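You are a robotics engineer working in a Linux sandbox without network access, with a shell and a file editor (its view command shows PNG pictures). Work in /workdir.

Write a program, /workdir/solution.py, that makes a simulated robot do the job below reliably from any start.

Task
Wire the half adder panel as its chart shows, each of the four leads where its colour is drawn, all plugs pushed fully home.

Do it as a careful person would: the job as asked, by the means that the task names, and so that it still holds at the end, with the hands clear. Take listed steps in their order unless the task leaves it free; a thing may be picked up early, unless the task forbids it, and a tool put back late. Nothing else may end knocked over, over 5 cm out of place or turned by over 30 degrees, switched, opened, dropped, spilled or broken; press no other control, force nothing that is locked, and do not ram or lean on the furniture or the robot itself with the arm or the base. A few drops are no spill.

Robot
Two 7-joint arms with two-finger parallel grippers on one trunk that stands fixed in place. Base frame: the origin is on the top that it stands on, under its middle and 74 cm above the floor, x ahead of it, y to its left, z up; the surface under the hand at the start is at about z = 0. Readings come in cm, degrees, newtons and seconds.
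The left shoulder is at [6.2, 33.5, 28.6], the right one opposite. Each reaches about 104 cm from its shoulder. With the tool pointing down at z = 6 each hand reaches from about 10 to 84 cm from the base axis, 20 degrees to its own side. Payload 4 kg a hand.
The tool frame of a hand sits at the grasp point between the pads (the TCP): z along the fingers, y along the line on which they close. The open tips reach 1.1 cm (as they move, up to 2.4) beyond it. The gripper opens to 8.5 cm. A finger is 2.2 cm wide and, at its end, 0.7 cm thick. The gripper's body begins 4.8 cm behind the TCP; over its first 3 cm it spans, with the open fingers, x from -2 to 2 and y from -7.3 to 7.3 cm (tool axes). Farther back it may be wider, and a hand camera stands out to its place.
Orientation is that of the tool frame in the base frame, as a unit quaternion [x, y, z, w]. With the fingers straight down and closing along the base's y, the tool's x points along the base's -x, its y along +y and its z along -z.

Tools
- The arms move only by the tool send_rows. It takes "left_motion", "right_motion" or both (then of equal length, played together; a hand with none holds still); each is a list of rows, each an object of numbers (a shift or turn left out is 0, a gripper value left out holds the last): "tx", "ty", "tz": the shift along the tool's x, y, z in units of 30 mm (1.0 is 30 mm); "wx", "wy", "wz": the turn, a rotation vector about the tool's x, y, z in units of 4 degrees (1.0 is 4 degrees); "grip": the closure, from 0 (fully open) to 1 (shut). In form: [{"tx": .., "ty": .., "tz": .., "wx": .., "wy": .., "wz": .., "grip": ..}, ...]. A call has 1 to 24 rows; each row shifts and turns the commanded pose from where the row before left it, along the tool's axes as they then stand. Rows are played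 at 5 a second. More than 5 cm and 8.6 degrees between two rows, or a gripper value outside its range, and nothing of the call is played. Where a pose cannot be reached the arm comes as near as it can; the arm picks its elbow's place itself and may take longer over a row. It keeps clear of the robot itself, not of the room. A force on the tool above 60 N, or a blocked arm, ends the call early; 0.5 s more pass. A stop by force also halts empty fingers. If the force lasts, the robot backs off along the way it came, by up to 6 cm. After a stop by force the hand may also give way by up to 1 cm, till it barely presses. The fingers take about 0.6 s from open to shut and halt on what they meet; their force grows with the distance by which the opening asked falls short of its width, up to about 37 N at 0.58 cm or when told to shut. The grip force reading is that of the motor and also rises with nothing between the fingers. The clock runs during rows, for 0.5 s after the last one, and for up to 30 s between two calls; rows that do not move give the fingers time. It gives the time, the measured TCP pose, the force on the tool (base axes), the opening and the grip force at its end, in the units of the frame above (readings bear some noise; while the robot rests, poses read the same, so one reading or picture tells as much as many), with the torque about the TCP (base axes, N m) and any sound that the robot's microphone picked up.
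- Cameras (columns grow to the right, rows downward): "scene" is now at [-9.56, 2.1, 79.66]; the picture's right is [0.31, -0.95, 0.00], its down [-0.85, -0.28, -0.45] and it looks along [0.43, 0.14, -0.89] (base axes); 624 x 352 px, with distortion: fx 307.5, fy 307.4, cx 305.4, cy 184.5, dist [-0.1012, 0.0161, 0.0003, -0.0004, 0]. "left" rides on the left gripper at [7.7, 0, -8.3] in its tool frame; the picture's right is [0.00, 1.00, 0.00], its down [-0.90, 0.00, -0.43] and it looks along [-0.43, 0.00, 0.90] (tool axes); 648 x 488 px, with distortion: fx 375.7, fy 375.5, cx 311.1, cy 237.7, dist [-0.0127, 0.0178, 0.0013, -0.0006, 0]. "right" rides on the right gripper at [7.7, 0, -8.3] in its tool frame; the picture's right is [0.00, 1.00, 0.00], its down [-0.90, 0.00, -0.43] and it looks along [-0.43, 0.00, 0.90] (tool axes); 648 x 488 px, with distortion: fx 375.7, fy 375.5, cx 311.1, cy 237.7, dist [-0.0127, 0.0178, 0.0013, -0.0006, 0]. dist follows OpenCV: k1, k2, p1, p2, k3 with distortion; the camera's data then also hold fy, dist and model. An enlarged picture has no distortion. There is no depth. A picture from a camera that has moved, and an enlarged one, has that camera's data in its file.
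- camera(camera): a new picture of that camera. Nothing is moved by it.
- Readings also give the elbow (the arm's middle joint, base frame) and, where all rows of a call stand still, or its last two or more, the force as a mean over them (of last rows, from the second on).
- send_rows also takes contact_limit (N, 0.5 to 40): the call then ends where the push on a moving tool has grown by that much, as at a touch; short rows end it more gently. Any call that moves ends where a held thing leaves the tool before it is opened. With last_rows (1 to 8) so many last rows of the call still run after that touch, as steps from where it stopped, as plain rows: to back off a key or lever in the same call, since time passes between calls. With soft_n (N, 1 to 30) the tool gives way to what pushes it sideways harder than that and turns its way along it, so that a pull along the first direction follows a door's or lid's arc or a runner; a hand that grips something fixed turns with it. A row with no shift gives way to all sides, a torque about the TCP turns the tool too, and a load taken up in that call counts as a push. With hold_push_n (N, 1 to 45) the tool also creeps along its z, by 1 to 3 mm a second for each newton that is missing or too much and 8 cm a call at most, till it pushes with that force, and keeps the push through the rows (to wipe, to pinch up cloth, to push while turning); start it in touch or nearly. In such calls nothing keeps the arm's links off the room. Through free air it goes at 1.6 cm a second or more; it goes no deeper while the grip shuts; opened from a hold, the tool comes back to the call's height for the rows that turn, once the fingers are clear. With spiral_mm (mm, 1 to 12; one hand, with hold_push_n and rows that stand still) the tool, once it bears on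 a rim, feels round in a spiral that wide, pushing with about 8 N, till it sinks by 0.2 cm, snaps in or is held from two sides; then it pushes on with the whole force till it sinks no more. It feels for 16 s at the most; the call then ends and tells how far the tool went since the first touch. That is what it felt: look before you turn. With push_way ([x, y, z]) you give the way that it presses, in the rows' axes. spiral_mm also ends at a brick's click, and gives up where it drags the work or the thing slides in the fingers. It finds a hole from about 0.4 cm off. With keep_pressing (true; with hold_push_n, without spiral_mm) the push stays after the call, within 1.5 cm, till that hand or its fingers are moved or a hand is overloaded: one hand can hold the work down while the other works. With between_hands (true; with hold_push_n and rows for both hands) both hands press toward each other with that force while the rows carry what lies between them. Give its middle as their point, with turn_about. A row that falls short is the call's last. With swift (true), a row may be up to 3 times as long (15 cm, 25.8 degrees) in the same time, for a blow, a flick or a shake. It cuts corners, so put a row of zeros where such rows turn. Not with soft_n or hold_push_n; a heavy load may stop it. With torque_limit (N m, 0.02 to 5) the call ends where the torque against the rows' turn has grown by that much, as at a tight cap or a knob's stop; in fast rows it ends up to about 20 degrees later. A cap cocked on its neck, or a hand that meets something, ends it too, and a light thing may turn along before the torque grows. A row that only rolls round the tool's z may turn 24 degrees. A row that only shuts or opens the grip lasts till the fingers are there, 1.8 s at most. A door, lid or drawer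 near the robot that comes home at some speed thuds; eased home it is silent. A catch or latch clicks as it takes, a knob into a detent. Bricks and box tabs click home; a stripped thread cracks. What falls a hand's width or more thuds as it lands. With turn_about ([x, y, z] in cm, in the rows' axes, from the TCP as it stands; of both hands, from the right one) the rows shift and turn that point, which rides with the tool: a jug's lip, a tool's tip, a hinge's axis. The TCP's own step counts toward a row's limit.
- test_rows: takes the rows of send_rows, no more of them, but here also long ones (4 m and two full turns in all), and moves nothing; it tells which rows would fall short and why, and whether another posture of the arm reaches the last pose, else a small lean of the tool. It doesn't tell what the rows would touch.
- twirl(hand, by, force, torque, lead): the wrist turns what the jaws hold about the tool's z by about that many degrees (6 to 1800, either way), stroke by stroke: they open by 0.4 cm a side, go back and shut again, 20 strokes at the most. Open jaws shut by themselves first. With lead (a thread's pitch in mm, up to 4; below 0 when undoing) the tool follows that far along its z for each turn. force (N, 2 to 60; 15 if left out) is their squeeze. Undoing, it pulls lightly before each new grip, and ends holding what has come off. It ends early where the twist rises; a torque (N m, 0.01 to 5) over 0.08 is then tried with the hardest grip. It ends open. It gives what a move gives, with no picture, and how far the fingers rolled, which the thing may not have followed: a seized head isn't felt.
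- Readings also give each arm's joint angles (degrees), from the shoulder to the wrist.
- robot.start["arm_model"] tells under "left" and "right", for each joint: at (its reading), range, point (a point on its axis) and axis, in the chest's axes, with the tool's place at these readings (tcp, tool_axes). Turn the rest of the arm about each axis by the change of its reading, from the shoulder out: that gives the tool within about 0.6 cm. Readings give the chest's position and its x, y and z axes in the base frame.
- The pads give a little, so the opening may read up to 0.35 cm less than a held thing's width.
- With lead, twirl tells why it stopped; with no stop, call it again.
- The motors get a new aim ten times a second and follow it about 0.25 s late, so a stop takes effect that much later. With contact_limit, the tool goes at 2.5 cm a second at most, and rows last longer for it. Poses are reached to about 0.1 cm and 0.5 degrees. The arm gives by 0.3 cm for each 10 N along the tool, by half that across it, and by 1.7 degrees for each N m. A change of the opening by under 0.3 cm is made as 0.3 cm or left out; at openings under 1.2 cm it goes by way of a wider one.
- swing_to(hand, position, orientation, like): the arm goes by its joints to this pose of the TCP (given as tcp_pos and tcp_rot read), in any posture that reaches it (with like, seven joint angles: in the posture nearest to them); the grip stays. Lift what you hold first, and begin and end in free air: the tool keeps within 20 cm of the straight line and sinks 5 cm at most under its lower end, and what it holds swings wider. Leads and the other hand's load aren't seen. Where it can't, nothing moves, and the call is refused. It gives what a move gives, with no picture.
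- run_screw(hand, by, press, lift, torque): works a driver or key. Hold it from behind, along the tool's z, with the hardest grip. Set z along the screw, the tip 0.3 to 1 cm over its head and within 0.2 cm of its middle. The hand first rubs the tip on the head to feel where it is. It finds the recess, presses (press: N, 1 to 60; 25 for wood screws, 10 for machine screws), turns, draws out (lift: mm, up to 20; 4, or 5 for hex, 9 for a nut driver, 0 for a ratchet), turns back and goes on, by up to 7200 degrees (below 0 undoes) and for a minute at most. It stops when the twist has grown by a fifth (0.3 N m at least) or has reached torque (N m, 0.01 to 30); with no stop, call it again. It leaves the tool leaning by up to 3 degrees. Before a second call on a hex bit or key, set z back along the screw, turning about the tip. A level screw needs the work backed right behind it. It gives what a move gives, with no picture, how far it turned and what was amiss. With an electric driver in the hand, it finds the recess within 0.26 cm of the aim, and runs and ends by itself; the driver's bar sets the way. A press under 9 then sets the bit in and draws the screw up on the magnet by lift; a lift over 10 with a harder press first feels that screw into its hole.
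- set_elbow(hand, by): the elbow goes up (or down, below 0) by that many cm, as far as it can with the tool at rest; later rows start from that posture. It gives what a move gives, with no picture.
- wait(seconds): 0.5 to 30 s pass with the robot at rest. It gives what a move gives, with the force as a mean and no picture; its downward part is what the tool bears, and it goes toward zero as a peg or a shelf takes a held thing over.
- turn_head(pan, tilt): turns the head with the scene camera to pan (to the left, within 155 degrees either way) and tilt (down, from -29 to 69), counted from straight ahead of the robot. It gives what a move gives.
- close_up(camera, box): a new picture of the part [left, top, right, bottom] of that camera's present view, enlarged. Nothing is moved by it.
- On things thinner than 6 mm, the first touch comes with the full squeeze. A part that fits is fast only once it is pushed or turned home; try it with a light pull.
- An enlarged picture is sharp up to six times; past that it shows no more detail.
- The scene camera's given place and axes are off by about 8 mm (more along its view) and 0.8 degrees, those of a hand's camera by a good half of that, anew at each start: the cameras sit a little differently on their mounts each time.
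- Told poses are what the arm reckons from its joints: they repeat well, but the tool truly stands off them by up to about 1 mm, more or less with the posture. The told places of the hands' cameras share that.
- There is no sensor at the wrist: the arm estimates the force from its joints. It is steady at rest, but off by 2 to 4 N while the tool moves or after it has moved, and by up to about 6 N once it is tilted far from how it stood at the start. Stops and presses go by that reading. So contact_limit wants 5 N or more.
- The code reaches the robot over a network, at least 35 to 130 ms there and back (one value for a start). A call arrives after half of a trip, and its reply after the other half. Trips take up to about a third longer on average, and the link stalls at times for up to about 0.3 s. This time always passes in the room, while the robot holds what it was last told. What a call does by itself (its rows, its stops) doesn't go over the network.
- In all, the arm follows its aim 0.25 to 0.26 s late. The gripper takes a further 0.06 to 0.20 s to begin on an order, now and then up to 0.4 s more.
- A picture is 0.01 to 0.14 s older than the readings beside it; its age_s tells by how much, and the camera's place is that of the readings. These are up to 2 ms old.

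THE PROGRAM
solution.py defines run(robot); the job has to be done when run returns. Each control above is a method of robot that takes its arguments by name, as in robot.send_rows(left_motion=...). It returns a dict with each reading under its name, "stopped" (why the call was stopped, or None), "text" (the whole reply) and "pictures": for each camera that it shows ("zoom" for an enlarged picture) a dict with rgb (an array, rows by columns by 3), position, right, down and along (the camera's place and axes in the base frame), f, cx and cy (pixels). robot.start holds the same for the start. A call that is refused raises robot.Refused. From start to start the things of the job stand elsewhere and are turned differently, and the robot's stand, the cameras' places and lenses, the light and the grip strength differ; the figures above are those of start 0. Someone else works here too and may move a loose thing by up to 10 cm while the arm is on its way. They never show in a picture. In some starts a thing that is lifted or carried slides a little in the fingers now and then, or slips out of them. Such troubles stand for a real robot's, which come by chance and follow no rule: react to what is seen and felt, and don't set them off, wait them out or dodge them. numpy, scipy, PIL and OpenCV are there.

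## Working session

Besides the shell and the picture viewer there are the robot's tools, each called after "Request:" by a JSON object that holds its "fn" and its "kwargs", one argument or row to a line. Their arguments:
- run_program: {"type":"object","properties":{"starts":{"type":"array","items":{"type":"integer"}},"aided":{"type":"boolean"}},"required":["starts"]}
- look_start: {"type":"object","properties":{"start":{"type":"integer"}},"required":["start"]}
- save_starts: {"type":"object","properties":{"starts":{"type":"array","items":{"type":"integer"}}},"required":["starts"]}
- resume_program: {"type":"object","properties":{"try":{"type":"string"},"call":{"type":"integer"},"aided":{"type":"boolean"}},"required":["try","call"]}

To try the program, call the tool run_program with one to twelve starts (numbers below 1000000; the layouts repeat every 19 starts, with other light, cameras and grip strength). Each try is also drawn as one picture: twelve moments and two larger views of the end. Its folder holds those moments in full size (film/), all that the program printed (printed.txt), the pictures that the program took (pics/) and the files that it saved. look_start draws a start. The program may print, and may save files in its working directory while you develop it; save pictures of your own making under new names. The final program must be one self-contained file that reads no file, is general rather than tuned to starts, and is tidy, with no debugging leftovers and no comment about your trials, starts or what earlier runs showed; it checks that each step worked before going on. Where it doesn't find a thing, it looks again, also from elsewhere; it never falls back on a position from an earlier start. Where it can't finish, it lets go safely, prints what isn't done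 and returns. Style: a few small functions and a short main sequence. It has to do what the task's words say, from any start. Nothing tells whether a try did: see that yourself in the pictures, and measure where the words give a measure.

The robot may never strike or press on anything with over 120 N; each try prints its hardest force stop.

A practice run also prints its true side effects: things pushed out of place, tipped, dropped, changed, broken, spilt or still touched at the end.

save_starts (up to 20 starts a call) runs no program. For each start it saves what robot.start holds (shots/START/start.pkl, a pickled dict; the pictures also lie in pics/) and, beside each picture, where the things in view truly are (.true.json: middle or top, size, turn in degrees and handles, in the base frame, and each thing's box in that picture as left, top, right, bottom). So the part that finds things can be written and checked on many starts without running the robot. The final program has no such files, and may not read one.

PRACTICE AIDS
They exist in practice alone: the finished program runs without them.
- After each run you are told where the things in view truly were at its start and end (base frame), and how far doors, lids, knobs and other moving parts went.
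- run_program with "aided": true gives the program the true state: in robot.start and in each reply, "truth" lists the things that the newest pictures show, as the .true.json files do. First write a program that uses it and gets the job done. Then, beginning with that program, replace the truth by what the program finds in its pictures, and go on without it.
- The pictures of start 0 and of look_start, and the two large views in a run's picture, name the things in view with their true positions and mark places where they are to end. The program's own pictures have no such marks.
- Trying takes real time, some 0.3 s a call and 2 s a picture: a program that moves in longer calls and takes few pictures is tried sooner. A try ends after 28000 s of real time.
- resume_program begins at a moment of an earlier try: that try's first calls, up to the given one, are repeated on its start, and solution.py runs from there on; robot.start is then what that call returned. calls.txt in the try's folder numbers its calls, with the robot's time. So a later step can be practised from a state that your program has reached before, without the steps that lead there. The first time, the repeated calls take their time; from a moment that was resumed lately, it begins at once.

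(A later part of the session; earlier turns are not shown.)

```bash
cd /workdir; awk '/green 7/{f=1} f' runs/044_start21/log.txt | cut -c1-260 | head -120
```

```text
[ 1140|1233] plug_in ======== green 7 cpu 174
[ 1150|1241]  travel left n 367 i 19 q [ 35. -12.  27. 114.  17.  76. -88.] tcp [30.9 38.5 32.3]
[ 1161|1253]  travel left n 677 i 1 q [ 18.  -6.  -0. 104.  12.  83. -96.] tcp [33.  30.1 35.7]
[ 1167|1261]  fit ['v145', 'v146', 'v147'] [0.34 0.39 0.83] c=[54.08 35.7   5.28] yaw=-144.3 tilt=153.9 d [ 0.14 -0.19 -0.62] [ 7.7 14. ]  TRUE [34.4, 8.3, 0.6] -41.0 90
[ 1172|1266]  travel left n 660 i 18 q [ 13.  -5.   0. 108.   2.  78. -88.] tcp [32.4 27.9 32.9]
[ 1178|1276]  find v148 green ['c=[35.47  9.41  0.67] yaw=-172.8 tilt=103.2']  TRUE [34.4, 8.3, 0.6] -41.0 90; [34.8, 6.8, 0.6] -43.0 90
[ 1185|1282]  travel left n 1010 i 0 q [  45.    4.   -2.   97.    1.   79. -122.] tcp [29.5  8.8 33.4]
[ 1192|1292]  fit ['v151', 'v152', 'v153'] [0.6  0.65 0.64] c=[34.75  6.81  0.66] yaw=-43.0 tilt=90.0 d [0.05 0.07 0.03] [0.4 0. ]  TRUE [34.8, 6.8, 0.6] -43.0 90
[ 1192|1292]  fit ['v151', 'v152', 'v153'] [0.62 0.67 0.64] c=[34.41  8.31  0.73] yaw=-41.4 tilt=89.7 d [ 0.11 -0.14  0.06] [ 2.5 -0.6]  TRUE [34.4, 8.3, 0.6] -41.0 90
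[ 1192|1295]  plan_pick -> None
[ 1192|1301]  plan_rescue -> None
[ 1205|1311]  travel left n 254 i 26 q [  15.    5.    2.  105.   19.   81. -123.] tcp [35.3 36.2 30.9]
[ 1213|1322]  find v154 green ['c=[53.79 36.07  5.98] yaw=-147.1 tilt=129.2']  TRUE [34.4, 8.3, 0.6] -41.0 90; [34.8, 6.8, 0.6] -43.0 90
[ 1219|1328]  travel left n 677 i 4 q [  15.   -1.   -3.  100.   11.   86. -109.] tcp [34.5 30.  35.8]
[ 1226|1338]  fit ['v157', 'v158', 'v159'] [0.36 0.76 0.46] c=[53.78 35.73  6.46] yaw=138.9 tilt=25.3 d [-0.05 -0.09 -1.14] [ -3.  -12.8]  TRUE [34.4, 8.3, 0.6] -41.0 90
[ 1232|1344]  travel left n 1005 i 18 q [  37.   18.    0.   80.    1.   83. -113.] tcp [41.   6.9 33.4]
[ 1240|1353]  fit ['v160', 'v161', 'v162'] [0.64 0.59 0.66] c=[34.75  6.81  0.57] yaw=-43.0 tilt=90.6 d [ 0.03 -0.03  0.11] [1.9 0.5]  TRUE [34.8, 6.8, 0.6] -43.0 90
[ 1240|1353]  fit ['v160', 'v161', 'v162'] [0.55 0.56 0.51] c=[34.96  8.92  0.66] yaw=138.3 tilt=86.9 d [ 0.17  0.52 -0.43] [-28.7  -0.5]  TRUE [34.4, 8.3, 0.6] -41.0 90
[ 1240|1358]  plan_pick -> ('right', 'c=[53.78 35.73  6.46] yaw=138.9 tilt=25.3')
[ 1249|1363]   swing off [  17.46    1.16   -1.78   78.13  -10.02   80.73 -123.  ] [  25.9    1.     7.3   78.3  -10.6   80.8 -122.3]
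[ 1253|1366]  travel left n 530 i 1 q [ -24.  -13.    0.   68.  -20.   74. -130.] tcp [46.  39.6 70. ]
[ 1263|1373]  travel right n 96 i 16 q [73. 54.  1. 71. 70. 52. 43.] tcp [49.8 27.  18.7]
[ 1269|1380]  fit ['v163', 'v164'] [0.01 0.14] c=[53.78 35.76  6.18] yaw=138.1 tilt=25.1 d [-0.1  -0.01  0.26] [-0.3 -0.2]  TRUE [34.4, 8.3, 0.6] -41.0 90
[ 1269|1380]  fit ['v164'] [0.17] c=[53.68 35.84  6.43] yaw=141.9 tilt=25.4 d [ 0.   -0.17  0.03] [1.3 0. ]  TRUE [34.4, 8.3, 0.6] -41.0 90
[ 1269|1380]  fit ['v164'] [0.14] c=[53.79 35.76  6.4 ] yaw=171.4 tilt=29.3 d [-0.    0.1   0.05] [0.3 0. ]  TRUE [34.4, 8.3, 0.6] -41.0 90
[ 1269|1381]  fit ['v164'] [0.15] c=[53.72 35.91  6.26] yaw=117.1 tilt=27.1 d [ 0.   -0.42  0.15] [5.3 0. ]  TRUE [34.4, 8.3, 0.6] -41.0 90
[ 1269|1381]  fit ['v164'] [0.18] c=[54.24 35.67  5.92] yaw=-170.8 tilt=36.4 d [-0.    0.88  0.27] [-2.8 -0.1]  TRUE [34.4, 8.3, 0.6] -41.0 90
[ 1269|1381]  fit ['v164'] [0.27] c=[54.77 35.6   5.3 ] yaw=72.5 tilt=50.2 d [0.   0.16 1.44] [-14.7   0.2]  TRUE [34.4, 8.3, 0.6] -41.0 90
AND lower: the green plug is not where it was seen
[ 1273|1383]  withdrawn F [0.  2.  0.2]
[ 1273|1383] plug_in ======== green 7 cpu 208
[ 1280|1389]  travel right n 821 i 18 q [56. 24. -2. 71.  0. 83. 17.] tcp [32.4  9.  32.9]
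[ 1287|1396]  find v165 green ['c=[34.74  7.05  0.6 ] yaw=-46.0 tilt=89.5']  TRUE [34.4, 8.3, 0.6] -41.0 90; [34.8, 6.8, 0.6] -43.0 90
[ 1291|1400]  travel right n 957 i 0 q [58. 20. -4. 77.  1. 82. 14.] tcp [29.1  7.2 33.5]
[ 1298|1406]  fit ['v168', 'v169', 'v170'] [0.65 0.65 0.65] c=[34.44  8.44  0.74] yaw=-41.2 tilt=90.0 d [ 0.09 -0.02  0.21] [ 0.8 -0.7]  TRUE [34.4, 8.3, 0.6] -41.0 90
[ 1298|1406]  fit ['v168', 'v169', 'v170'] [0.62 0.64 0.66] c=[34.79  6.94  0.67] yaw=-42.9 tilt=91.0 d [ 0.03 -0.03  0.04] [ 2.9 -0.5]  TRUE [34.8, 6.8, 0.6] -43.0 90
[ 1302|1409]  travel right n 238 i 20 q [53. 39. -1. 47. -8. 74. 22.] tcp [43.5 24.6 34.2]
[ 1308|1414]  fit ['v171', 'v172', 'v173'] [0.3  0.39 0.66] c=[54.36 36.23  5.09] yaw=135.0 tilt=38.6 d [-0.43  0.53  0.26] [-14.5  -8.4]  TRUE [34.4, 8.3, 0.6] -41.0 90
[ 1308|1417]  plan_pick -> None
[ 1308|1425]  plan_rescue -> None
[ 1322|1431]  travel right n 915 i 21 q [44. 11. -3. 91. -1. 78. 43.] tcp [32.4 -4.1 32.9]
[ 1329|1438]  find v174 green ['c=[34.88  7.    0.61] yaw=-40.3 tilt=89.9']  TRUE [34.4, 8.3, 0.6] -41.0 90; [34.8, 6.8, 0.6] -43.0 90
[ 1334|1441]  travel right n 955 i 5 q [ 40.  -1.   2. 110. -20.  59.  61.] tcp [29.1 -4.1 31.4]
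[ 1340|1447]  fit ['v177', 'v178', 'v179'] [0.62 0.53 0.66] c=[34.43  8.43  0.55] yaw=-42.0 tilt=86.7 d [-0.11 -0.08  0.14] [-0.7 -3.3]  TRUE [34.4, 8.3, 0.6] -41.0 90
[ 1340|1447]  fit ['v177', 'v178', 'v179'] [0.55 0.55 0.62] c=[34.8   6.9   0.93] yaw=-43.0 tilt=89.9 d [0.33 0.07 0.13] [ 0.8 -0.6]  TRUE [34.8, 6.8, 0.6] -43.0 90
[ 1340|1450]  plan_pick -> None
[ 1340|1456]  plan_rescue -> None
[ 1353|1461]  travel right n 492 i 23 q [ 54.  23.  -2.  82. -13.  58.  39.] tcp [32.4 16.8 30.8]
[ 1360|1468]  find v180 green ['c=[53.11 23.01  6.29] yaw=-34.9 tilt=129.8', 'c=[34.27  8.65  1.12] yaw=-31.7 tilt=64.7']  TRUE [34.4, 8.3, 0.6] -41.0 90; [34.8, 6.8, 0.6] -43.0 90
[ 1364|1471]  travel right n 427 i 5 q [ 48.  18.  -2.  82. -14.  64.  44.] tcp [34.5 11.9 34.1]
[ 1371|1476]  fit ['v183', 'v184', 'v185'] [0.35 0.66 0.46] c=[53.68 23.42  5.09] yaw=-28.5 tilt=146.0 d [ 0.24  0.09 -0.62] [-1.8 11.5]  TRUE [34.4, 8.3, 0.6] -41.0 90
[ 1375|1479]  travel right n 946 i 24 q [50. 32.  1. 57. -2. 90. 56.] tcp [40.5  8.7 34.2]
[ 1382|1484]  fit ['v186', 'v187', 'v188'] [0.66 0.53 0.67] c=[34.45  8.41  0.63] yaw=-41.2 tilt=89.9 d [0.03 0.15 0.05] [-3.1 -0. ]  TRUE [34.4, 8.3, 0.6] -41.0 90
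[ 1382|1485]  fit ['v186', 'v187', 'v188'] [0.66 0.56 0.65] c=[34.8   6.91  0.58] yaw=-42.6 tilt=89.5 d [-0.02  0.17 -0.24] [-2.  -0.6]  TRUE [34.8, 6.8, 0.6] -43.0 90
[ 1382|1488]  plan_pick -> None
[ 1382|1493]  plan_rescue -> None
[ 1395|1499]  travel right n 154 i 23 q [63. 44. -3. 46. -7. 71. 26.] tcp [32.5 32.7 30.8]
[ 1402|1506]  find v189 green ['c=[53.85 36.24  5.9 ] yaw=-143.1 tilt=129.8', 'c=[53.73 22.83  5.45] yaw=25.6 tilt=60.3']  TRUE [34.4, 8.3, 0.6] -41.0 90; [34.8, 6.8, 0.6] -43.0 90
[ 1406|1508]  travel right n 184 i 5 q [ 57.  33.  -3.  59. -10.  70.  33.] tcp [34.4 24.6 34.2]
[ 1413|1515]  fit ['v192', 'v193', 'v194'] [0.25 0.6  0.52] c=[53.86 35.79  6.18] yaw=145.2 tilt=33.1 d [-0.1  -0.07 -1.08] [ -3.7 -16.1]  TRUE [34.4, 8.3, 0.6] -41.0 90
[ 1417|1519]  travel right n 427 i 22 q [47. 44.  0. 34. -8. 94. 42.] tcp [46.5 17.2 35.7]
[ 1423|1529]  fit ['v195', 'v196', 'v197'] [0.17 0.69 0.39] c=[54.01 23.04  4.62] yaw=47.2 tilt=29.3 d [-0.27 -0.56  0.04] [ 14.8 -11.4]  TRUE [34.4, 8.3, 0.6] -41.0 90
[ 1427|1532]  travel right n 951 i 21 q [50. 31.  1. 59. -2. 89. 41.] tcp [40.7  8.5 33.5]
[ 1434|1539]  fit ['v198', 'v199', 'v200'] [0.63 0.57 0.63] c=[34.78  6.9   0.55] yaw=-43.0 tilt=90.4 d [-0.04 -0.18  0.08] [2.1 0.7]  TRUE [34.8, 6.8, 0.6] -43.0 90
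[ 1434|1540]  fit ['v198', 'v199', 'v200'] [0.19 0.21 0.2 ] c=[35.49  9.04  0.9 ] yaw=-169.2 tilt=85.1 d [ 0.29 -0.08 -0.27] [  6.9 -14.5]  TRUE [34.4, 8.3, 0.6] -41.0 90
[ 1434|1544]  plan_pick -> ('left', 'c=[34.78  6.92  0.61] yaw=-43.0 tilt=90.0')
[ 1444|1552]  travel right n 574 i 5 q [ -3. -14.  12.  68. -11.  72.  44.] tcp [ 46.  -39.6  70. ]
[ 1467|1569]  travel left n 46 i 0 q [  8.  46.  -1.  91. -37.  76. 144.] tcp [42.2  9.  13.4]
[ 1472|1575]  fit ['v201', 'v202'] [0.58 0.63] c=[34.78  6.85  0.76] yaw=-42.7 tilt=89.8 d [ 0.15 -0.05  0.05] [ 0.3 -0.2]  TRUE [34.8, 6.8, 0.6] -43.0 90
[ 1478|1580]  fit ['v201', 'v202', 'v203'] [0.54 0.66 0.65] c=[34.77  6.84  0.77] yaw=-43.0 tilt=89.8 d [0.16 0.   0.  ] [-0.2 -0.2]  TRUE [34.8, 6.8, 0.6] -43.0 90
[ 1480|1583]   STOP left send_rows stopped in row 9 (left hand): the force on the tool changed by as much as was asked; the commanded pose now lies on the row's line, as far along as th [  8.5  52.4  -3.3 104.2 -41.7  58.7 155.5] [36.09  8.26  3.73]
AND lower: the fingers did not get round the plug
[ 1490|1594]  withdrawn F [-0.7 -1.7 -0.2]
[ 1490|1594] plug_in ======== green 7 cpu 268
[ 1496|1599]  travel left n 774 i 32 q [  6.  -4.   3. 114. -23.  70.  96.] tcp [32.5 20.6 30.8]
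[ 1502|1608]  find v204 green ['c=[34.74  7.02  0.57] yaw=-48.1 tilt=90.2']  TRUE [34.4, 8.3, 0.6] -41.0 90; [34.8, 6.8, 0.6] -43.0 90
[ 1510|1615]  travel left n 1009 i 16 q [ -3. -10. -31. 110. -14.  70.  51.] tcp [27.5 12.9 33. ]
[ 1516|1623]  fit ['v207', 'v208', 'v209'] [0.64 0.67 0.64] c=[34.74  6.87  0.68] yaw=-43.0 tilt=88.0 d [ 0.04 -0.05  0.09] [ 1.2 -2. ]  TRUE [34.8, 6.8, 0.6] -43.0 90
[ 1516|1624]  fit ['v207', 'v208', 'v209'] [0.5  0.51 0.47] c=[34.92  8.95  0.7 ] yaw=138.2 tilt=91.5 d [ 0.14  0.48 -0.45] [-27.4   2.3]  TRUE [34.4, 8.3, 0.6] -41.0 90
[ 1522|1630]  travel left n 686 i 12 q [-10.  -4.  -2. 100.  -2.  84.  98.] tcp [34.5 35.9 36.3]
[ 1530|1640]  fit ['v210', 'v211', 'v212'] [0.34 0.65 0.45] c=[53.78 35.66  6.42] yaw=147.7 tilt=32.5 d [-0.11  0.07 -0.88] [ -5.2 -14.4]  TRUE [34.4, 8.3, 0.6] -41.0 90
[ 1530|1645]  plan_pick -> ('right', 'c=[53.78 35.66  6.42] yaw=147.7 tilt=32.5')
[ 1538|1652]   swing off [-29.32  -1.76  -5.79  76.43 -15.55  80.92  94.96] [-19.5  -2.1   3.8  76.6 -15.3  80.9  94.8]
[ 1541|1654]  travel left n 530 i 8 q [-47. -13. -12.  68. -31.  77.  87.] tcp [46.  39.6 70. ]
[ 1548|1659]  travel right n 52 i 19 q [73. 62.  2. 40. 49. 69. 48.] tcp [50.1 31.8 22.1]
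[ 1554|1664]  fit ['v213', 'v214'] [0.11 0.18] c=[53.35 35.69  6.52] yaw=149.9 tilt=32.5 d [-0.12 -0.4  -0.19] [ 1.1 -0. ]  TRUE [34.4, 8.3, 0.6] -41.0 90
[ 1554|1664]  fit ['v214'] [0.13] c=[53.65 35.77  6.39] yaw=148.0 tilt=32.5 d [ 0.   -0.17  0.04] [0.1 0. ]  TRUE [34.4, 8.3, 0.6] -41.0 90
[ 1554|1664]  fit ['v214'] [0.12] c=[53.63 35.72  6.47] yaw=174.4 tilt=35.5 d [ 0.   -0.07 -0.03] [0.1 0. ]  TRUE [34.4, 8.3, 0.6] -41.0 90
[ 1554|1665]  fit ['v214'] [0.17] c=[53.69 35.84  6.26] yaw=122.2 tilt=35.2 d [-0.   -0.33  0.12] [ 0.6 -0. ]  TRUE [34.4, 8.3, 0.6] -41.0 90
[ 1554|1665]  fit ['v214'] [0.15] c=[53.53 35.74  6.53] yaw=-164.2 tilt=43.7 d [-0.   -0.1  -0.04] [ 0.9 -0. ]  TRUE [34.4, 8.3, 0.6] -41.0 90
[ 1554|1665]  fit ['v214'] [0.43] c=[53.55 36.06  6.09] yaw=95.4 tilt=46.1 d [-0.   -0.66  0.08] [-4.8 -0.1]  TRUE [34.4, 8.3, 0.6] -41.0 90
[ 1557|1668]   TEXT right hand out of reach, approached as far as the arm can: row 3 (row 3: joint 4 at its end (1 is at the shoulder); short by 1.7 cm and 6.0 degrees) None
[ 1558|1670]  fit ['v214', 'v215'] [0.43 0.15] c=[53.31 36.02  6.24] yaw=96.7 tilt=45.9 d [-0.05 -0.05 -0.28] [0.8 0.5]  TRUE [34.4, 8.3, 0.6] -41.0 90
[ 1558|1670]  fit ['v215'] [0.16] c=[53.54 36.01  6.17] yaw=94.3 tilt=46.7 d [-0.    0.08 -0.07] [-1.  -0.1]  TRUE [34.4, 8.3, 0.6] -41.0 90
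[ 1558|1670]  fit ['v215'] [0.12] c=[53.57 35.89  6.29] yaw=111.7 tilt=38.1 d [-0.    0.31 -0.21] [-1.5 -0.1]  TRUE [34.4, 8.3, 0.6] -41.0 90
[ 1558|1670]  fit ['v215'] [0.48] c=[53.32 36.26  6.02] yaw=77.6 tilt=61.7 d [-0.   -0.24 -0.21] [-6.1 -0.1]  TRUE [34.4, 8.3, 0.6] -41.0 90
[ 1558|1671]  fit ['v215'] [0.1] c=[53.52 35.89  6.34] yaw=138.1 tilt=32.8 d [-0.    0.29 -0.35] [-0.5 -0. ]  TRUE [34.4, 8.3, 0.6] -41.0 90
[ 1558|1671]  fit ['v215'] [0.3] c=[53.24 36.15  6.23] yaw=71.5 tilt=69.2 d [-0.   -0.17 -0.41] [-0.4 -0.1]  TRUE [34.4, 8.3, 0.6] -41.0 90
AND lower: the green plug is not where it was seen
[ 1561|1673]  withdrawn F [-2.1  1.2 -0.4]
[ 1561|1673] plug_in ======== green 7 cpu 284
[ 1566|1679]  travel right n 154 i 23 q [ 59.  44. -14.  45.   1.  71.  23.] tcp [32.4 32.7 30.8]
[ 1573|1688]  find v216 green ['c=[54.26 36.26  5.37] yaw=139.8 tilt=49.9', 'c=[53.69 22.88  5.57] yaw=25.7 tilt=60.2']  TRUE [34.4, 8.3, 0.6] -41.0 90; [34.8, 6.8, 0.6] -43.0 90
[ 1578|1691]  travel right n 184 i 20 q [ 48.  41. -13.  46.   2.  73.  18.] tcp [43.6 24.9 34.2]
[ 1585|1700]  fit ['v219', 'v220', 'v221'] [0.31 0.39 0.63] c=[54.36 36.21  5.14] yaw=133.9 tilt=37.2 d [-0.53  0.53  0.32] [-14.9 -11.1]  TRUE [34.4, 8.3, 0.6] -41.0 90
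[ 1590|1706]  travel right n 427 i 5 q [ 48.  18.  -2.  82. -14.  64.  45.] tcp [34.5 11.7 34.2]
[ 1597|1714]  fit ['v222', 'v223', 'v224'] [0.33 0.7  0.42] c=[53.63 23.42  5.22] yaw=-27.3 tilt=144.5 d [ 0.11  0.08 -0.75] [-3.4 10.4]  TRUE [34.4, 8.3, 0.6] -41.0 90
[ 1605|1722]  travel right n 574 i 7 q [ -4. -14.  11.  68. -11.  72. -16.] tcp [ 46.  -39.6  70. ]
[ 1609|1725]  travel left n 660 i 31 q [-19.  -4.  -3. 108. -12.  79. 108.] tcp [32.4 34.  32.4]
[ 1623|1742]  travel left n 1004 i 16 q [ -6.  -9. -34. 110. -14.  70.  51.] tcp [27.5 12.8 32.9]
[ 1629|1749]  fit ['v228', 'v229', 'v230'] [0.65 0.66 0.65] c=[34.72  6.89  0.68] yaw=-43.0 tilt=88.6 d [0.06 0.24 0.14] [-3.2 -1.1]  TRUE [34.8, 6.8, 0.6] -43.0 90
[ 1629|1749]  fit ['v228', 'v229', 'v230'] [0.64 0.65 0.64] c=[34.36  8.36  0.63] yaw=-41.7 tilt=87.1 d [-0.    0.04  0.26] [ 0.1 -2.9]  TRUE [34.4, 8.3, 0.6] -41.0 90
[ 1629|1752]  plan_pick -> None
[ 1629|1758]  plan_rescue -> None
[ 1643|1770]  travel left n 530 i 8 q [-22. -13.   1.  68. -20.  74.  80.] tcp [46.  39.5 69.9]
[ 1650|1774]  travel right n 108 i 23 q [ 62.  50. -12.  34.   1.  77.  22.] tcp [32.4 35.6 30.8]
[ 1658|1783]  find v231 green ['c=[53.77 22.83  5.43] yaw=23.8 tilt=63.6', 'c=[54.15 36.28  5.49] yaw=135.6 tilt=45.1']  TRUE [34.4, 8.3, 0.6] -41.0 90; [34.8, 6.8, 0.6] -43.0 90
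[ 1662|1787]  travel right n 427 i 4 q [56. 30. -2. 58. -5. 82. 33.] tcp [34.4 17.3 35.7]
[ 1670|1795]  fit ['v234', 'v235', 'v236'] [0.37 0.76 0.49] c=[53.66 23.32  5.13] yaw=-36.2 tilt=154.6 d [ 0.01  0.08 -0.92] [-3.9 11.5]  TRUE [34.4, 8.3, 0.6] -41.0 90
[ 1674|1798]  travel right n 184 i 20 q [ 49.  41. -14.  45.   3.  74.  18.] tcp [43.5 25.  34.3]
```

```bash
cd /workdir; cat dev/lib.py; cat dev/mont.py
```

```text
import glob, pickle, json, time, sys
exec(''.join(open(f).read() for f in sorted(glob.glob('/workdir/src/*.py'))))
np.set_printoptions(precision=2, suppress=True, linewidth=180)
def hand_of(s, h): return pose(s[h + '_tcp_pos'], Rotation.from_quat(s[h + '_tcp_rot']).as_matrix())
def draw(view, plugs, zoom=1, gamma=0.7):
    im = (255 * np.clip(view.picture['rgb'] / 255, 0, 1) ** gamma).astype(np.uint8)
    im = cv2.resize(im, None, fx=zoom, fy=zoom, interpolation=cv2.INTER_CUBIC)
    px = lambda P: ((view.pixels(P) + 0.5) * zoom - 0.5)
    for p in plugs:
        h = cv2.convexHull(px(place(p, BODY)).astype(np.float32))
        cv2.polylines(im, [(h * 16).astype(np.int32)], True, (0, 255, 255), 1, cv2.LINE_AA, 4)
        a, b = (px(place(p, [[0, 0, 0], [0, 0, PIN]])) * 16).astype(int)
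        cv2.line(im, tuple(a), tuple(b), (255, 0, 255), 1, cv2.LINE_AA, 4)
    return im
def sheet(ims, cols, name='/workdir/pics/m.png'):
    h, w = max(i.shape[0] for i in ims), max(i.shape[1] for i in ims)
    W = np.zeros((h * -(-len(ims) // cols), w * cols, 3), np.uint8)
    for k, i in enumerate(ims): W[h * (k // cols):h * (k // cols) + i.shape[0], w * (k % cols):w * (k % cols) + i.shape[1]] = i
    cv2.imwrite(name, W[..., ::-1])
def desc(p):
    a = p[:3, 2]; return f"c={place(p,[0,0,-1.1])} yaw={(np.degrees(np.arctan2(a[1],a[0]))+90+180)%360-180:.1f} tilt={np.degrees(np.arccos(-a[2])):.1f}"
def load(run, n):
    d = sorted(glob.glob(f'/workdir/runs/{run}*'), key=len)[0] + '/v%03d' % n
    m = pickle.load(open(d + '.pkl', 'rb')); pic = dict(m['pic'], rgb=cv2.imread(d + '.png')[..., ::-1].copy())
    v = View(pic, m['white'], m['hand'], m['mount']); v.meta = m; v.name = 'v%03d' % n
    return v
def truths(v, colour): return [t for t in (v.meta['truth'] or []) if t['name'] == colour + ' banana plug']
def truth_pose(t):
    a=np.radians(t['yaw']-90); ph=np.radians(t['tilt']); pin=np.array([np.cos(a)*np.sin(ph),np.sin(a)*np.sin(ph),-np.cos(ph)])
    return lying_pose(np.array(t['centre'])+1.1*pin,pin)
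import sys
from PIL import Image, ImageDraw
out, cols = sys.argv[1], int(sys.argv[2])
scale = 1.0
files = sys.argv[3:]
if files[0].replace('.','').isdigit(): scale = float(files.pop(0))
ims = [Image.open(f).convert('RGB') for f in files]
ims = [i.resize((int(i.width*scale), int(i.height*scale)), Image.LANCZOS) for i in ims]
w, h = max(i.width for i in ims), max(i.height for i in ims)
W = Image.new('RGB', (w * cols, h * -(-len(ims) // cols)))
for k, i in enumerate(ims):
    ImageDraw.Draw(i).text((3, 3), files[k].split('/')[-1], fill=(255, 0, 255))
    W.paste(i, (w * (k % cols), h * (k // cols)))
W.save(out)
```

```bash
cd /workdir; d=runs/044_start21; python dev/mont.py pics/m.png 3 0.8 $d/v142.png $d/v148.png $d/v151.png $d/v157.png $d/v201.png $d/v203.png; awk '/green 3/{f=1} f' runs/044_start56/log.txt | grep -v "held v\|press\|travel" | cut -c1-240 | head -130
```

```text
[ 1586|1910] plug_in ======== green 3 cpu 279
[ 1638|1954]  find v175 green ['c=[17.97 34.63  0.73] yaw=-3.9 tilt=20.4']  TRUE [22.1, 28.8, 4.5] -29.0 1; [18.2, 35.0, 2.3] 103.0 28
[ 1650|1963]  fit ['v178', 'v179', 'v180'] [0.48 0.16 0.27] c=[18.09 34.71  1.09] yaw=-23.8 tilt=12.9 d [-0.19 -0.28 -0.66] [ 1.5 -1.5]  TRUE [18.2, 35.0, 2.3] 103.0 28
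[ 1650|1964]  fit ['v178', 'v179', 'v180'] [0.12 0.17 0.21] c=[21.65 28.71  6.07] yaw=-9.3 tilt=19.3 d [ 0.16  0.28 -1.57] [-2.  -9.4]  TRUE [22.1, 28.8, 4.5] -29.0 1
[ 1717|2026]  find v193 green ['c=[17.61 34.57 -0.4 ] yaw=-46.7 tilt=16.0']  TRUE [22.1, 28.8, 4.5] -29.0 1; [18.2, 35.0, 2.3] 103.0 28
[ 1730|2036]  fit ['v196', 'v197', 'v198'] [0.47 0.26 0.49] c=[18.18 34.95  2.09] yaw=-57.7 tilt=20.6 d [ 0.    0.   -1.84] [-13.3   3.1]  TRUE [18.2, 35.0, 2.3] 103.0 28
[ 1730|2042]  plan_pick -> None
[ 1730|2053]  plan_rescue -> None
[ 1730|2053] take_seated NOTE 7
[ 1755|2063]   swing off [ 39.6   -2.11  -6.63 126.55  12.07  79.39 -27.94] [ 31.4  -1.8 -14.3 126.3  12.1  79.3 -27.2]
[ 1769|2070]  grip 1.31 34.8 F [-2.1 -0.6  1.4] tcp [21.66 27.07  6.43]
[ 1769|2070] draw_out NOTE
[ 1770|2072]   TEXT heard: pop pop
[ 1773|2076] hoist NOTE
[ 1817|2220]  hoisted ['c=[18.1  52.11  0.6 ] yaw=-150.0 tilt=90.0']
[ 1832|2250]  sight_socket -> [22.02 28.9   3.41]
[ 1846|2280]  entered True [ 0.01 -0.05 -0.64] F [-0.7 -1.6  2.1]
[ 1851|2290]   TEXT heard: snap snap
[ 1866|2310]  eased n 3 F [-0.6  2.2  1.7] tcp [21.64 27.01  6.27]
[ 1868|2313] NOTE rise 0.02 (0.0) v205
[ 1868|2314]   tail 0.03
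[ 1868|2314]  release c=[22.05 28.69  4.38] yaw=-5.3 tilt=1.6 F [-2.2  2.  -0.3]
[ 1876|2319]  withdrawn F [-3.2  0.5 -1.1]
[ 2009|2459] take_seated NOTE 7
[ 2032|2478]  grip 1.27 34.5 F [-5.3 -0.8  0.1] tcp [21.63 26.94  6.46]
[ 2032|2478] draw_out NOTE
[ 2034|2482]   TEXT heard: pop pop
[ 2037|2488] hoist NOTE
[ 2079|2614]  hoisted ['c=[18.1  52.11  0.6 ] yaw=-150.0 tilt=90.0']
[ 2093|2634]  sight_socket -> [21.99 28.9   3.4 ]
[ 2107|2656]  entered True [ 0.05 -0.05 -0.45] F [ 1.2 -2.   6.8]
[ 2113|2663]   TEXT heard: snap snap
[ 2126|2678]  eased n 2 F [0.3 3.  2.9] tcp [22.06 26.88  6.38]
[ 2129|2680] NOTE rise 0.02 (0.0) v242
[ 2129|2681]   tail 0.03
[ 2129|2681]  release c=[22.04 28.88  4.51] yaw=0.4 tilt=1.3 F [-1.9 -0.5 -1.3]
[ 2138|2685]  withdrawn F [-3.7 -0.9 -2.6]
[ 2175|2723]  find v249 green ['c=[18.91 33.74  0.69] yaw=-21.9 tilt=12.7']  TRUE [22.1, 28.8, 4.5] -1.0 0; [19.4, 34.7, 4.6] 122.0 46
[ 2188|2733]  fit ['v252', 'v253', 'v254'] [0.28 0.41 0.29] c=[22.11 28.71  5.28] yaw=17.2 tilt=6.7 d [-0.57 -0.03  0.87] [  0.1 -15.9]  TRUE [22.1, 28.8, 4.5] -1.0 0
[ 2188|2734]  fit ['v252', 'v253', 'v254'] [0.26 0.46 0.42] c=[19.31 34.4   4.12] yaw=-24.1 tilt=35.4 d [-0.11 -0.04 -0.64] [-9.1 17. ]  TRUE [19.4, 34.7, 4.6] 122.0 46
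[ 2188|2738]  plan_pick -> ('left', 'c=[19.31 34.4   4.12] yaw=-24.1 tilt=35.4')
[ 2211|2751]  fit ['v255', 'v256'] [0.75 0.58] c=[19.28 34.63  4.58] yaw=-37.5 tilt=38.3 d [ 0.14  0.28 -0.5 ] [-8.3  2.1]  TRUE [19.4, 34.7, 4.6] 122.0 46
[ 2216|2760]  fit ['v255', 'v256', 'v257'] [0.75 0.71 0.02] c=[19.3  34.65  4.62] yaw=-35.1 tilt=40.1 d [ 0.04 -0.03 -0.05] [1.2 2. ]  TRUE [17.9, 33.2, 2.3] 131.0 52
[ 2216|2760]  fit ['v257'] [0.14] c=[18.79 34.75  4.46] yaw=-38.0 tilt=38.4 d [0.   0.48 0.22] [-0.3  0. ]  TRUE [17.9, 33.2, 2.3] 131.0 52
[ 2216|2761]  fit ['v257'] [0.16] c=[19.48 34.82  4.91] yaw=-8.1 tilt=38.6 d [-0.   -0.12 -0.42] [ 3.2 -0. ]  TRUE [17.9, 33.2, 2.3] 131.0 52
[ 2216|2761]  fit ['v257'] [0.2] c=[18.87 35.    4.8 ] yaw=-54.7 tilt=41.8 d [-0.    0.42 -0.07] [ 3.4 -0. ]  TRUE [17.9, 33.2, 2.3] 131.0 52
[ 2216|2761]  fit ['v257'] [0.18] c=[19.69 34.74  4.93] yaw=5.7 tilt=41.5 d [-0.   -0.22 -0.35] [-2.5  0. ]  TRUE [17.9, 33.2, 2.3] 131.0 52
[ 2216|2761]  fit ['v257'] [0.15] c=[18.46 34.81  4.37] yaw=-67.8 tilt=46.8 d [0.   0.13 0.66] [ 8. -0.]  TRUE [17.9, 33.2, 2.3] 131.0 52
B lower: the green plug is not where it was seen
[ 2224|2770]  withdrawn F [-1.3 -1.3 -2. ]
[ 2224|2770] plug_in ======== green 3 cpu 594
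[ 2237|2783]  find v258 green ['c=[17.62 32.5   2.16] yaw=-18.9 tilt=33.6']  TRUE [22.1, 28.8, 4.5] -1.0 0; [18.0, 33.1, 2.3] 132.0 53
[ 2237|2786] NOTE refused swing_to was refused: it found no way there; nothing moved [-37. -28.  -1. 124. -11.  89. 112.] [-30. -37.  -5. 119.  -4.  99. 131.]
[ 2250|2794]  fit ['v261', 'v262', 'v263'] [0.78 0.64 0.66] c=[17.88 33.13  2.33] yaw=-26.2 tilt=52.8 d [ 0.07  0.12 -0.72] [-10.5  16.8]  TRUE [18.0, 33.1, 2.3] 132.0 53
[ 2250|2794]  fit ['v261', 'v262', 'v263'] [0.72 0.44 0.46] c=[22.02 28.85  6.05] yaw=-18.7 tilt=5.5 d [-0.31 -0.07 -1.08] [  4.3 -15. ]  TRUE [22.1, 28.8, 4.5] -1.0 0
[ 2250|2798]  plan_pick -> None
[ 2250|2808]  plan_rescue -> None
[ 2250|2808] take_seated NOTE 7
[ 2273|2819]   swing off [ 29.87   0.16  -1.5  123.35   8.87  83.79  63.66] [ 18.1   0.6 -13.4 123.    9.   83.9  63.5]
[ 2286|2826]  grip 1.31 34.6 F [-3.4  2.2  0.1] tcp [21.64 26.99  6.42]
[ 2286|2826] draw_out NOTE
[ 2288|2829]   TEXT heard: pop pop
[ 2291|2833] hoist NOTE
[ 2332|2963]  hoisted ['c=[18.1  52.11  0.6 ] yaw=-150.0 tilt=90.0']
[ 2347|2982]  sight_socket -> [22.   28.88  3.4 ]
[ 2349|2986] sweep NOTE
[ 2372|3018]  entered True [ 0.04 -0.02 -0.7 ] F [-0.1  2.3  1.6]
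[ 2375|3023]   TEXT heard: snap snap
[ 2392|3038]  eased n 2 F [-1.7  1.5  1.5] tcp [22.09 26.98  6.35]
[ 2394|3041] NOTE rise 0.06 (0.0) v270
[ 2394|3042]   tail 0.07
[ 2394|3042]  release c=[22.01 28.92  4.47] yaw=5.9 tilt=0.4 F [-1.4 -0.3 -2.6]
[ 2403|3046]  withdrawn F [-1.6  1.4  0.6]
[ 2419|3059]  find v271 green ['c=[20.71 35.07  5.02] yaw=-174.3 tilt=143.8']  TRUE [22.1, 28.8, 4.5] 4.0 1; [20.8, 35.0, 4.3] 164.0 77
[ 2431|3071]  fit ['v274', 'v275', 'v276'] [0.29 0.56 0.66] c=[20.8  34.68  5.34] yaw=-11.4 tilt=22.1 d [ 0.21  0.13 -1.17] [ -1.4 -15.1]  TRUE [20.8, 35.0, 4.3] 164.0 77
[ 2431|3072]  fit ['v274', 'v275', 'v276'] [0.52 0.8  0.55] c=[22.07 28.83  6.17] yaw=-38.9 tilt=2.7 d [-0.38 -0.01 -0.78] [  2.1 -15.8]  TRUE [22.1, 28.8, 4.5] 4.0 1
[ 2431|3075]  plan_pick -> ('right', 'c=[20.8  34.68  5.34] yaw=-11.4 tilt=22.1')
[ 2446|3082]   swing off [  4.09  -2.62  -2.76  72.16 -23.44  81.97 -21.69] [ -4.5  -2.5 -10.8  72.1 -24.1  82.1 -21.2]
[ 2462|3096]  fit ['v277', 'v278'] [0.58 0.04] c=[20.92 34.78  5.31] yaw=-13.5 tilt=22.1 d [-0.13 -0.08 -0.02] [-0.8  0. ]  TRUE [20.8, 35.0, 4.3] 164.0 77
[ 2462|3096]  fit ['v278'] [0.52] c=[21.12 34.51  5.1 ] yaw=-39.8 tilt=24.9 d [ 0.   -0.13  0.23] [-11.6   0.1]  TRUE [20.8, 35.0, 4.3] 164.0 77
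[ 2462|3096]  fit ['v278'] [0.51] c=[21.14 34.53  5.16] yaw=-38.9 tilt=24.8 d [0.   0.29 0.16] [-26.2   0.2]  TRUE [20.8, 35.0, 4.3] 164.0 77
[ 2462|3096]  fit ['v278'] [0.5] c=[21.14 34.53  5.16] yaw=-40.2 tilt=24.9 d [ 0.   -0.56  0.08] [3.3 0.1]  TRUE [20.8, 35.0, 4.3] 164.0 77
[ 2462|3096]  fit ['v278'] [0.51] c=[21.14 34.53  5.16] yaw=-38.1 tilt=24.6 d [0.01 0.7  0.02] [-40.8   0.2]  TRUE [20.8, 35.0, 4.3] 164.0 77
[ 2462|3097]  fit ['v278'] [0.51] c=[21.13 34.53  5.15] yaw=-40.8 tilt=25.0 d [ 0.   -0.95 -0.11] [18.  0.]  TRUE [20.8, 35.0, 4.3] 164.0 77
[ 2467|3101]  fit ['v278', 'v279'] [0.41 0.23] c=[21.06 34.55  4.78] yaw=-47.1 tilt=26.8 d [-0.14  0.08  0.29] [-3.7  0.1]  TRUE [20.8, 35.0, 4.3] 164.0 77
[ 2467|3101]  fit ['v279'] [0.36] c=[21.23 34.38  4.83] yaw=-57.4 tilt=30.4 d [-0.    0.    0.24] [-9.8  0. ]  TRUE [20.8, 35.0, 4.3] 164.0 77
[ 2467|3102]  fit ['v279'] [0.31] c=[21.21 34.4   4.86] yaw=-51.6 tilt=28.2 d [0.   0.41 0.17] [-21.2   0.1]  TRUE [20.8, 35.0, 4.3] 164.0 77
[ 2467|3102]  fit ['v279'] [0.41] c=[21.27 34.37  4.83] yaw=-64.0 tilt=33.9 d [-0.   -0.4   0.17] [0.3 0. ]  TRUE [20.8, 35.0, 4.3] 164.0 77
[ 2467|3102]  fit ['v279'] [0.16] c=[20.81 34.42  4.74] yaw=20.5 tilt=25.6 d [0.   0.7  0.23] [-5.2  0. ]  TRUE [20.8, 35.0, 4.3] 164.0 77
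[ 2467|3102]  fit ['v279'] [0.38] c=[21.3  34.37  4.83] yaw=-66.8 tilt=35.6 d [-0.   -0.79  0.01] [12.9 -0.1]  TRUE [20.8, 35.0, 4.3] 164.0 77
[ 2471|3107]  fit ['v279', 'v280'] [0.38 0.17] c=[21.27 34.42  4.79] yaw=-65.8 tilt=35.0 d [-0.06  0.03  0.02] [-1.5  0. ]  TRUE [20.8, 35.0, 4.3] 164.0 77
[ 2471|3107]  fit ['v280'] [0.3] c=[21.42 34.29  4.7 ] yaw=-74.7 tilt=42.4 d [0.   0.   0.03] [-10.7   0.1]  TRUE [20.8, 35.0, 4.3] 164.0 77
[ 2471|3107]  fit ['v280'] [0.15] c=[21.28 34.32  4.71] yaw=-43.4 tilt=25.7 d [0.  0.1 0.1] [-2.  0.]  TRUE [20.8, 35.0, 4.3] 164.0 77
[ 2471|3107]  fit ['v280'] [0.23] c=[21.05 34.42  4.85] yaw=-85.0 tilt=55.5 d [0.   0.29 0.1 ] [-11.   0.]  TRUE [20.8, 35.0, 4.3] 164.0 77
[ 2471|3108]  fit ['v280'] [0.13] c=[21.57 34.43  5.12] yaw=-20.0 tilt=22.4 d [ 0.    0.03 -0.36] [-7.  0.]  TRUE [20.8, 35.0, 4.3] 164.0 77
[ 2471|3108]  fit ['v280'] [0.24] c=[21.06 34.42  4.85] yaw=-85.4 tilt=56.0 d [-0.   -0.12  0.11] [ 3.5 -0. ]  TRUE [20.8, 35.0, 4.3] 164.0 77
B lower: the green plug is not where it was seen
[ 2479|3115]  withdrawn F [-0.1 -2.8 -0.1]
[ 2479|3115] plug_in ======== green 3 cpu 733
[ 2495|3127]  find v281 green ['c=[21.03 35.68  4.03] yaw=173.9 tilt=41.7']  TRUE [22.1, 28.8, 4.5] 4.0 1; [20.8, 35.0, 4.3] 165.0 77
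[ 2507|3138]  fit ['v284', 'v285', 'v286'] [0.36 0.41 0.44] c=[22.17 28.74  4.49] yaw=-2.9 tilt=5.9 d [-0.67 -0.36  0.46] [  6.  -14.8]  TRUE [22.1, 28.8, 4.5] 4.0 1
[ 2507|3138]  fit ['v284', 'v285', 'v286'] [0.38 0.7  0.74] c=[20.89 34.98  4.82] yaw=-0.6 tilt=98.3 d [ 1.15  0.03 -0.03] [2.4 1.5]  TRUE [20.8, 35.0, 4.3] 165.0 77
[ 2507|3141]  plan_pick -> None
[ 2507|3143]  plan_rescue -> ('right', 'c=[20.89 34.98  4.82] yaw=-0.6 tilt=98.3')
[ 2522|3150]  fit ['v287', 'v288'] [0.5  0.65] c=[20.86 35.03  4.77] yaw=-1.7 tilt=98.5 d [-0.04  0.06 -0.06] [-1.1  0.2]  TRUE [20.8, 35.0, 4.3] 165.0 77
[ 2526|3154]  fit ['v287', 'v288', 'v289'] [0.48 0.67 0.53] c=[20.86 35.04  4.73] yaw=-1.9 tilt=98.6 d [-0.03 -0.   -0.01] [-0.2  0.1]  TRUE [20.8, 35.0, 4.3] 165.0 77
[ 2530|3159]  grip 0.29 35.0 F [ 0.4 -0.2  2.4] tcp [20.9  34.63  7.34]
[ 2533|3164]  grip 0.25 34.6 F [ 0.7 -1.8 -0.7] tcp [20.85 34.5   7.34]
B lower: the fingers did not close on the plug alone
[ 2542|3169]  withdrawn F [ 0.7 -2.  -1.8]
[ 2542|3169] plug_in ======== green 3 cpu 746
[ 2562|3185]  find v290 green ['c=[21.6  34.16  4.3 ] yaw=-0.8 tilt=44.4']  TRUE [22.1, 28.8, 4.5] 4.0 1; [21.6, 34.7, 4.1] -177.0 87
[ 2574|3196]  fit ['v293', 'v294', 'v295'] [0.45 0.58 0.7 ] c=[21.62 34.58  4.87] yaw=-0.6 tilt=37.4 d [ 0.    0.01 -0.91] [  0.2 -11.8]  TRUE [21.6, 34.7, 4.1] -177.0 87
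[ 2574|3196]  fit ['v293', 'v294', 'v295'] [0.28 0.35 0.4 ] c=[22.15 27.74  4.91] yaw=4.9 tilt=49.7 d [0.42 0.27 0.41] [-6.  13.4]  TRUE [22.1, 28.8, 4.5] 4.0 1
[ 2574|3200]  plan_pick -> ('right', 'c=[21.62 34.58  4.87] yaw=-0.6 tilt=37.4')
[ 2602|3213]  fit ['v296', 'v297'] [0.44 0.39] c=[21.72 34.64  4.86] yaw=-4.4 tilt=37.8 d [-0.05 -0.05 -0.03] [-2.4  0.3]  TRUE [21.6, 34.7, 4.1] -177.0 87
[ 2602|3213]  fit ['v297'] [0.55] c=[21.66 34.51  4.77] yaw=10.4 tilt=37.9 d [-0.   -0.16  0.11] [6.7 0. ]  TRUE [21.6, 34.7, 4.1] -177.0 87
[ 2602|3213]  fit ['v297'] [0.54] c=[21.65 34.52  4.78] yaw=11.1 tilt=38.0 d [0.   0.25 0.09] [-7.8  0. ]  TRUE [21.6, 34.7, 4.1] -177.0 87
[ 2602|3214]  fit ['v297'] [0.38] c=[21.72 34.62  4.92] yaw=-5.6 tilt=37.5 d [ 0.   -0.41 -0.12] [11.9  0. ]  TRUE [21.6, 34.7, 4.1] -177.0 87
[ 2602|3214]  fit ['v297'] [0.54] c=[21.65 34.52  4.78] yaw=11.8 tilt=38.1 d [ 0.    0.65 -0.03] [-22.4   0. ]  TRUE [21.6, 34.7, 4.1] -177.0 87
[ 2602|3214]  fit ['v297'] [0.32] c=[21.66 34.71  5.03] yaw=-12.4 tilt=38.0 d [ 0.   -0.55 -0.33] [22.8  0. ]  TRUE [21.6, 34.7, 4.1] -177.0 87
[ 2608|3217]  fit ['v297', 'v298'] [0.46 0.24] c=[21.67 34.46  4.59] yaw=10.4 tilt=37.9 d [-0.08  0.01  0.18] [ 0. -0.]  TRUE [21.6, 34.7, 4.1] -177.0 87
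[ 2608|3217]  fit ['v298'] [0.31] c=[21.68 34.42  4.66] yaw=-3.8 tilt=37.5 d [-0.    0.16  0.13] [-8.7 -0. ]  TRUE [21.6, 34.7, 4.1] -177.0 87
[ 2608|3217]  fit ['v298'] [0.29] c=[21.6  34.42  4.65] yaw=15.6 tilt=38.6 d [0.   0.43 0.08] [-11.7   0. ]  TRUE [21.6, 34.7, 4.1] -177.0 87
[ 2608|3218]  fit ['v298'] [0.31] c=[21.64 34.43  4.67] yaw=-8.1 tilt=37.7 d [-0.   -0.18  0.12] [ 3.7 -0. ]  TRUE [21.6, 34.7, 4.1] -177.0 87
[ 2608|3218]  fit ['v298'] [0.17] c=[21.86 34.48  4.74] yaw=45.2 tilt=47.6 d [0.   0.16 0.1 ] [-4.7  0. ]  TRUE [21.6, 34.7, 4.1] -177.0 87
[ 2608|3218]  fit ['v298'] [0.31] c=[21.64 34.44  4.68] yaw=-9.4 tilt=37.8 d [ 0.   -0.57  0.01] [17.9  0. ]  TRUE [21.6, 34.7, 4.1] -177.0 87
B lower: the green plug is not where it was seen
[ 2615|3221]  withdrawn F [ 0.7 -0.8 -1.4]
[ 2615|3221] inspect
```

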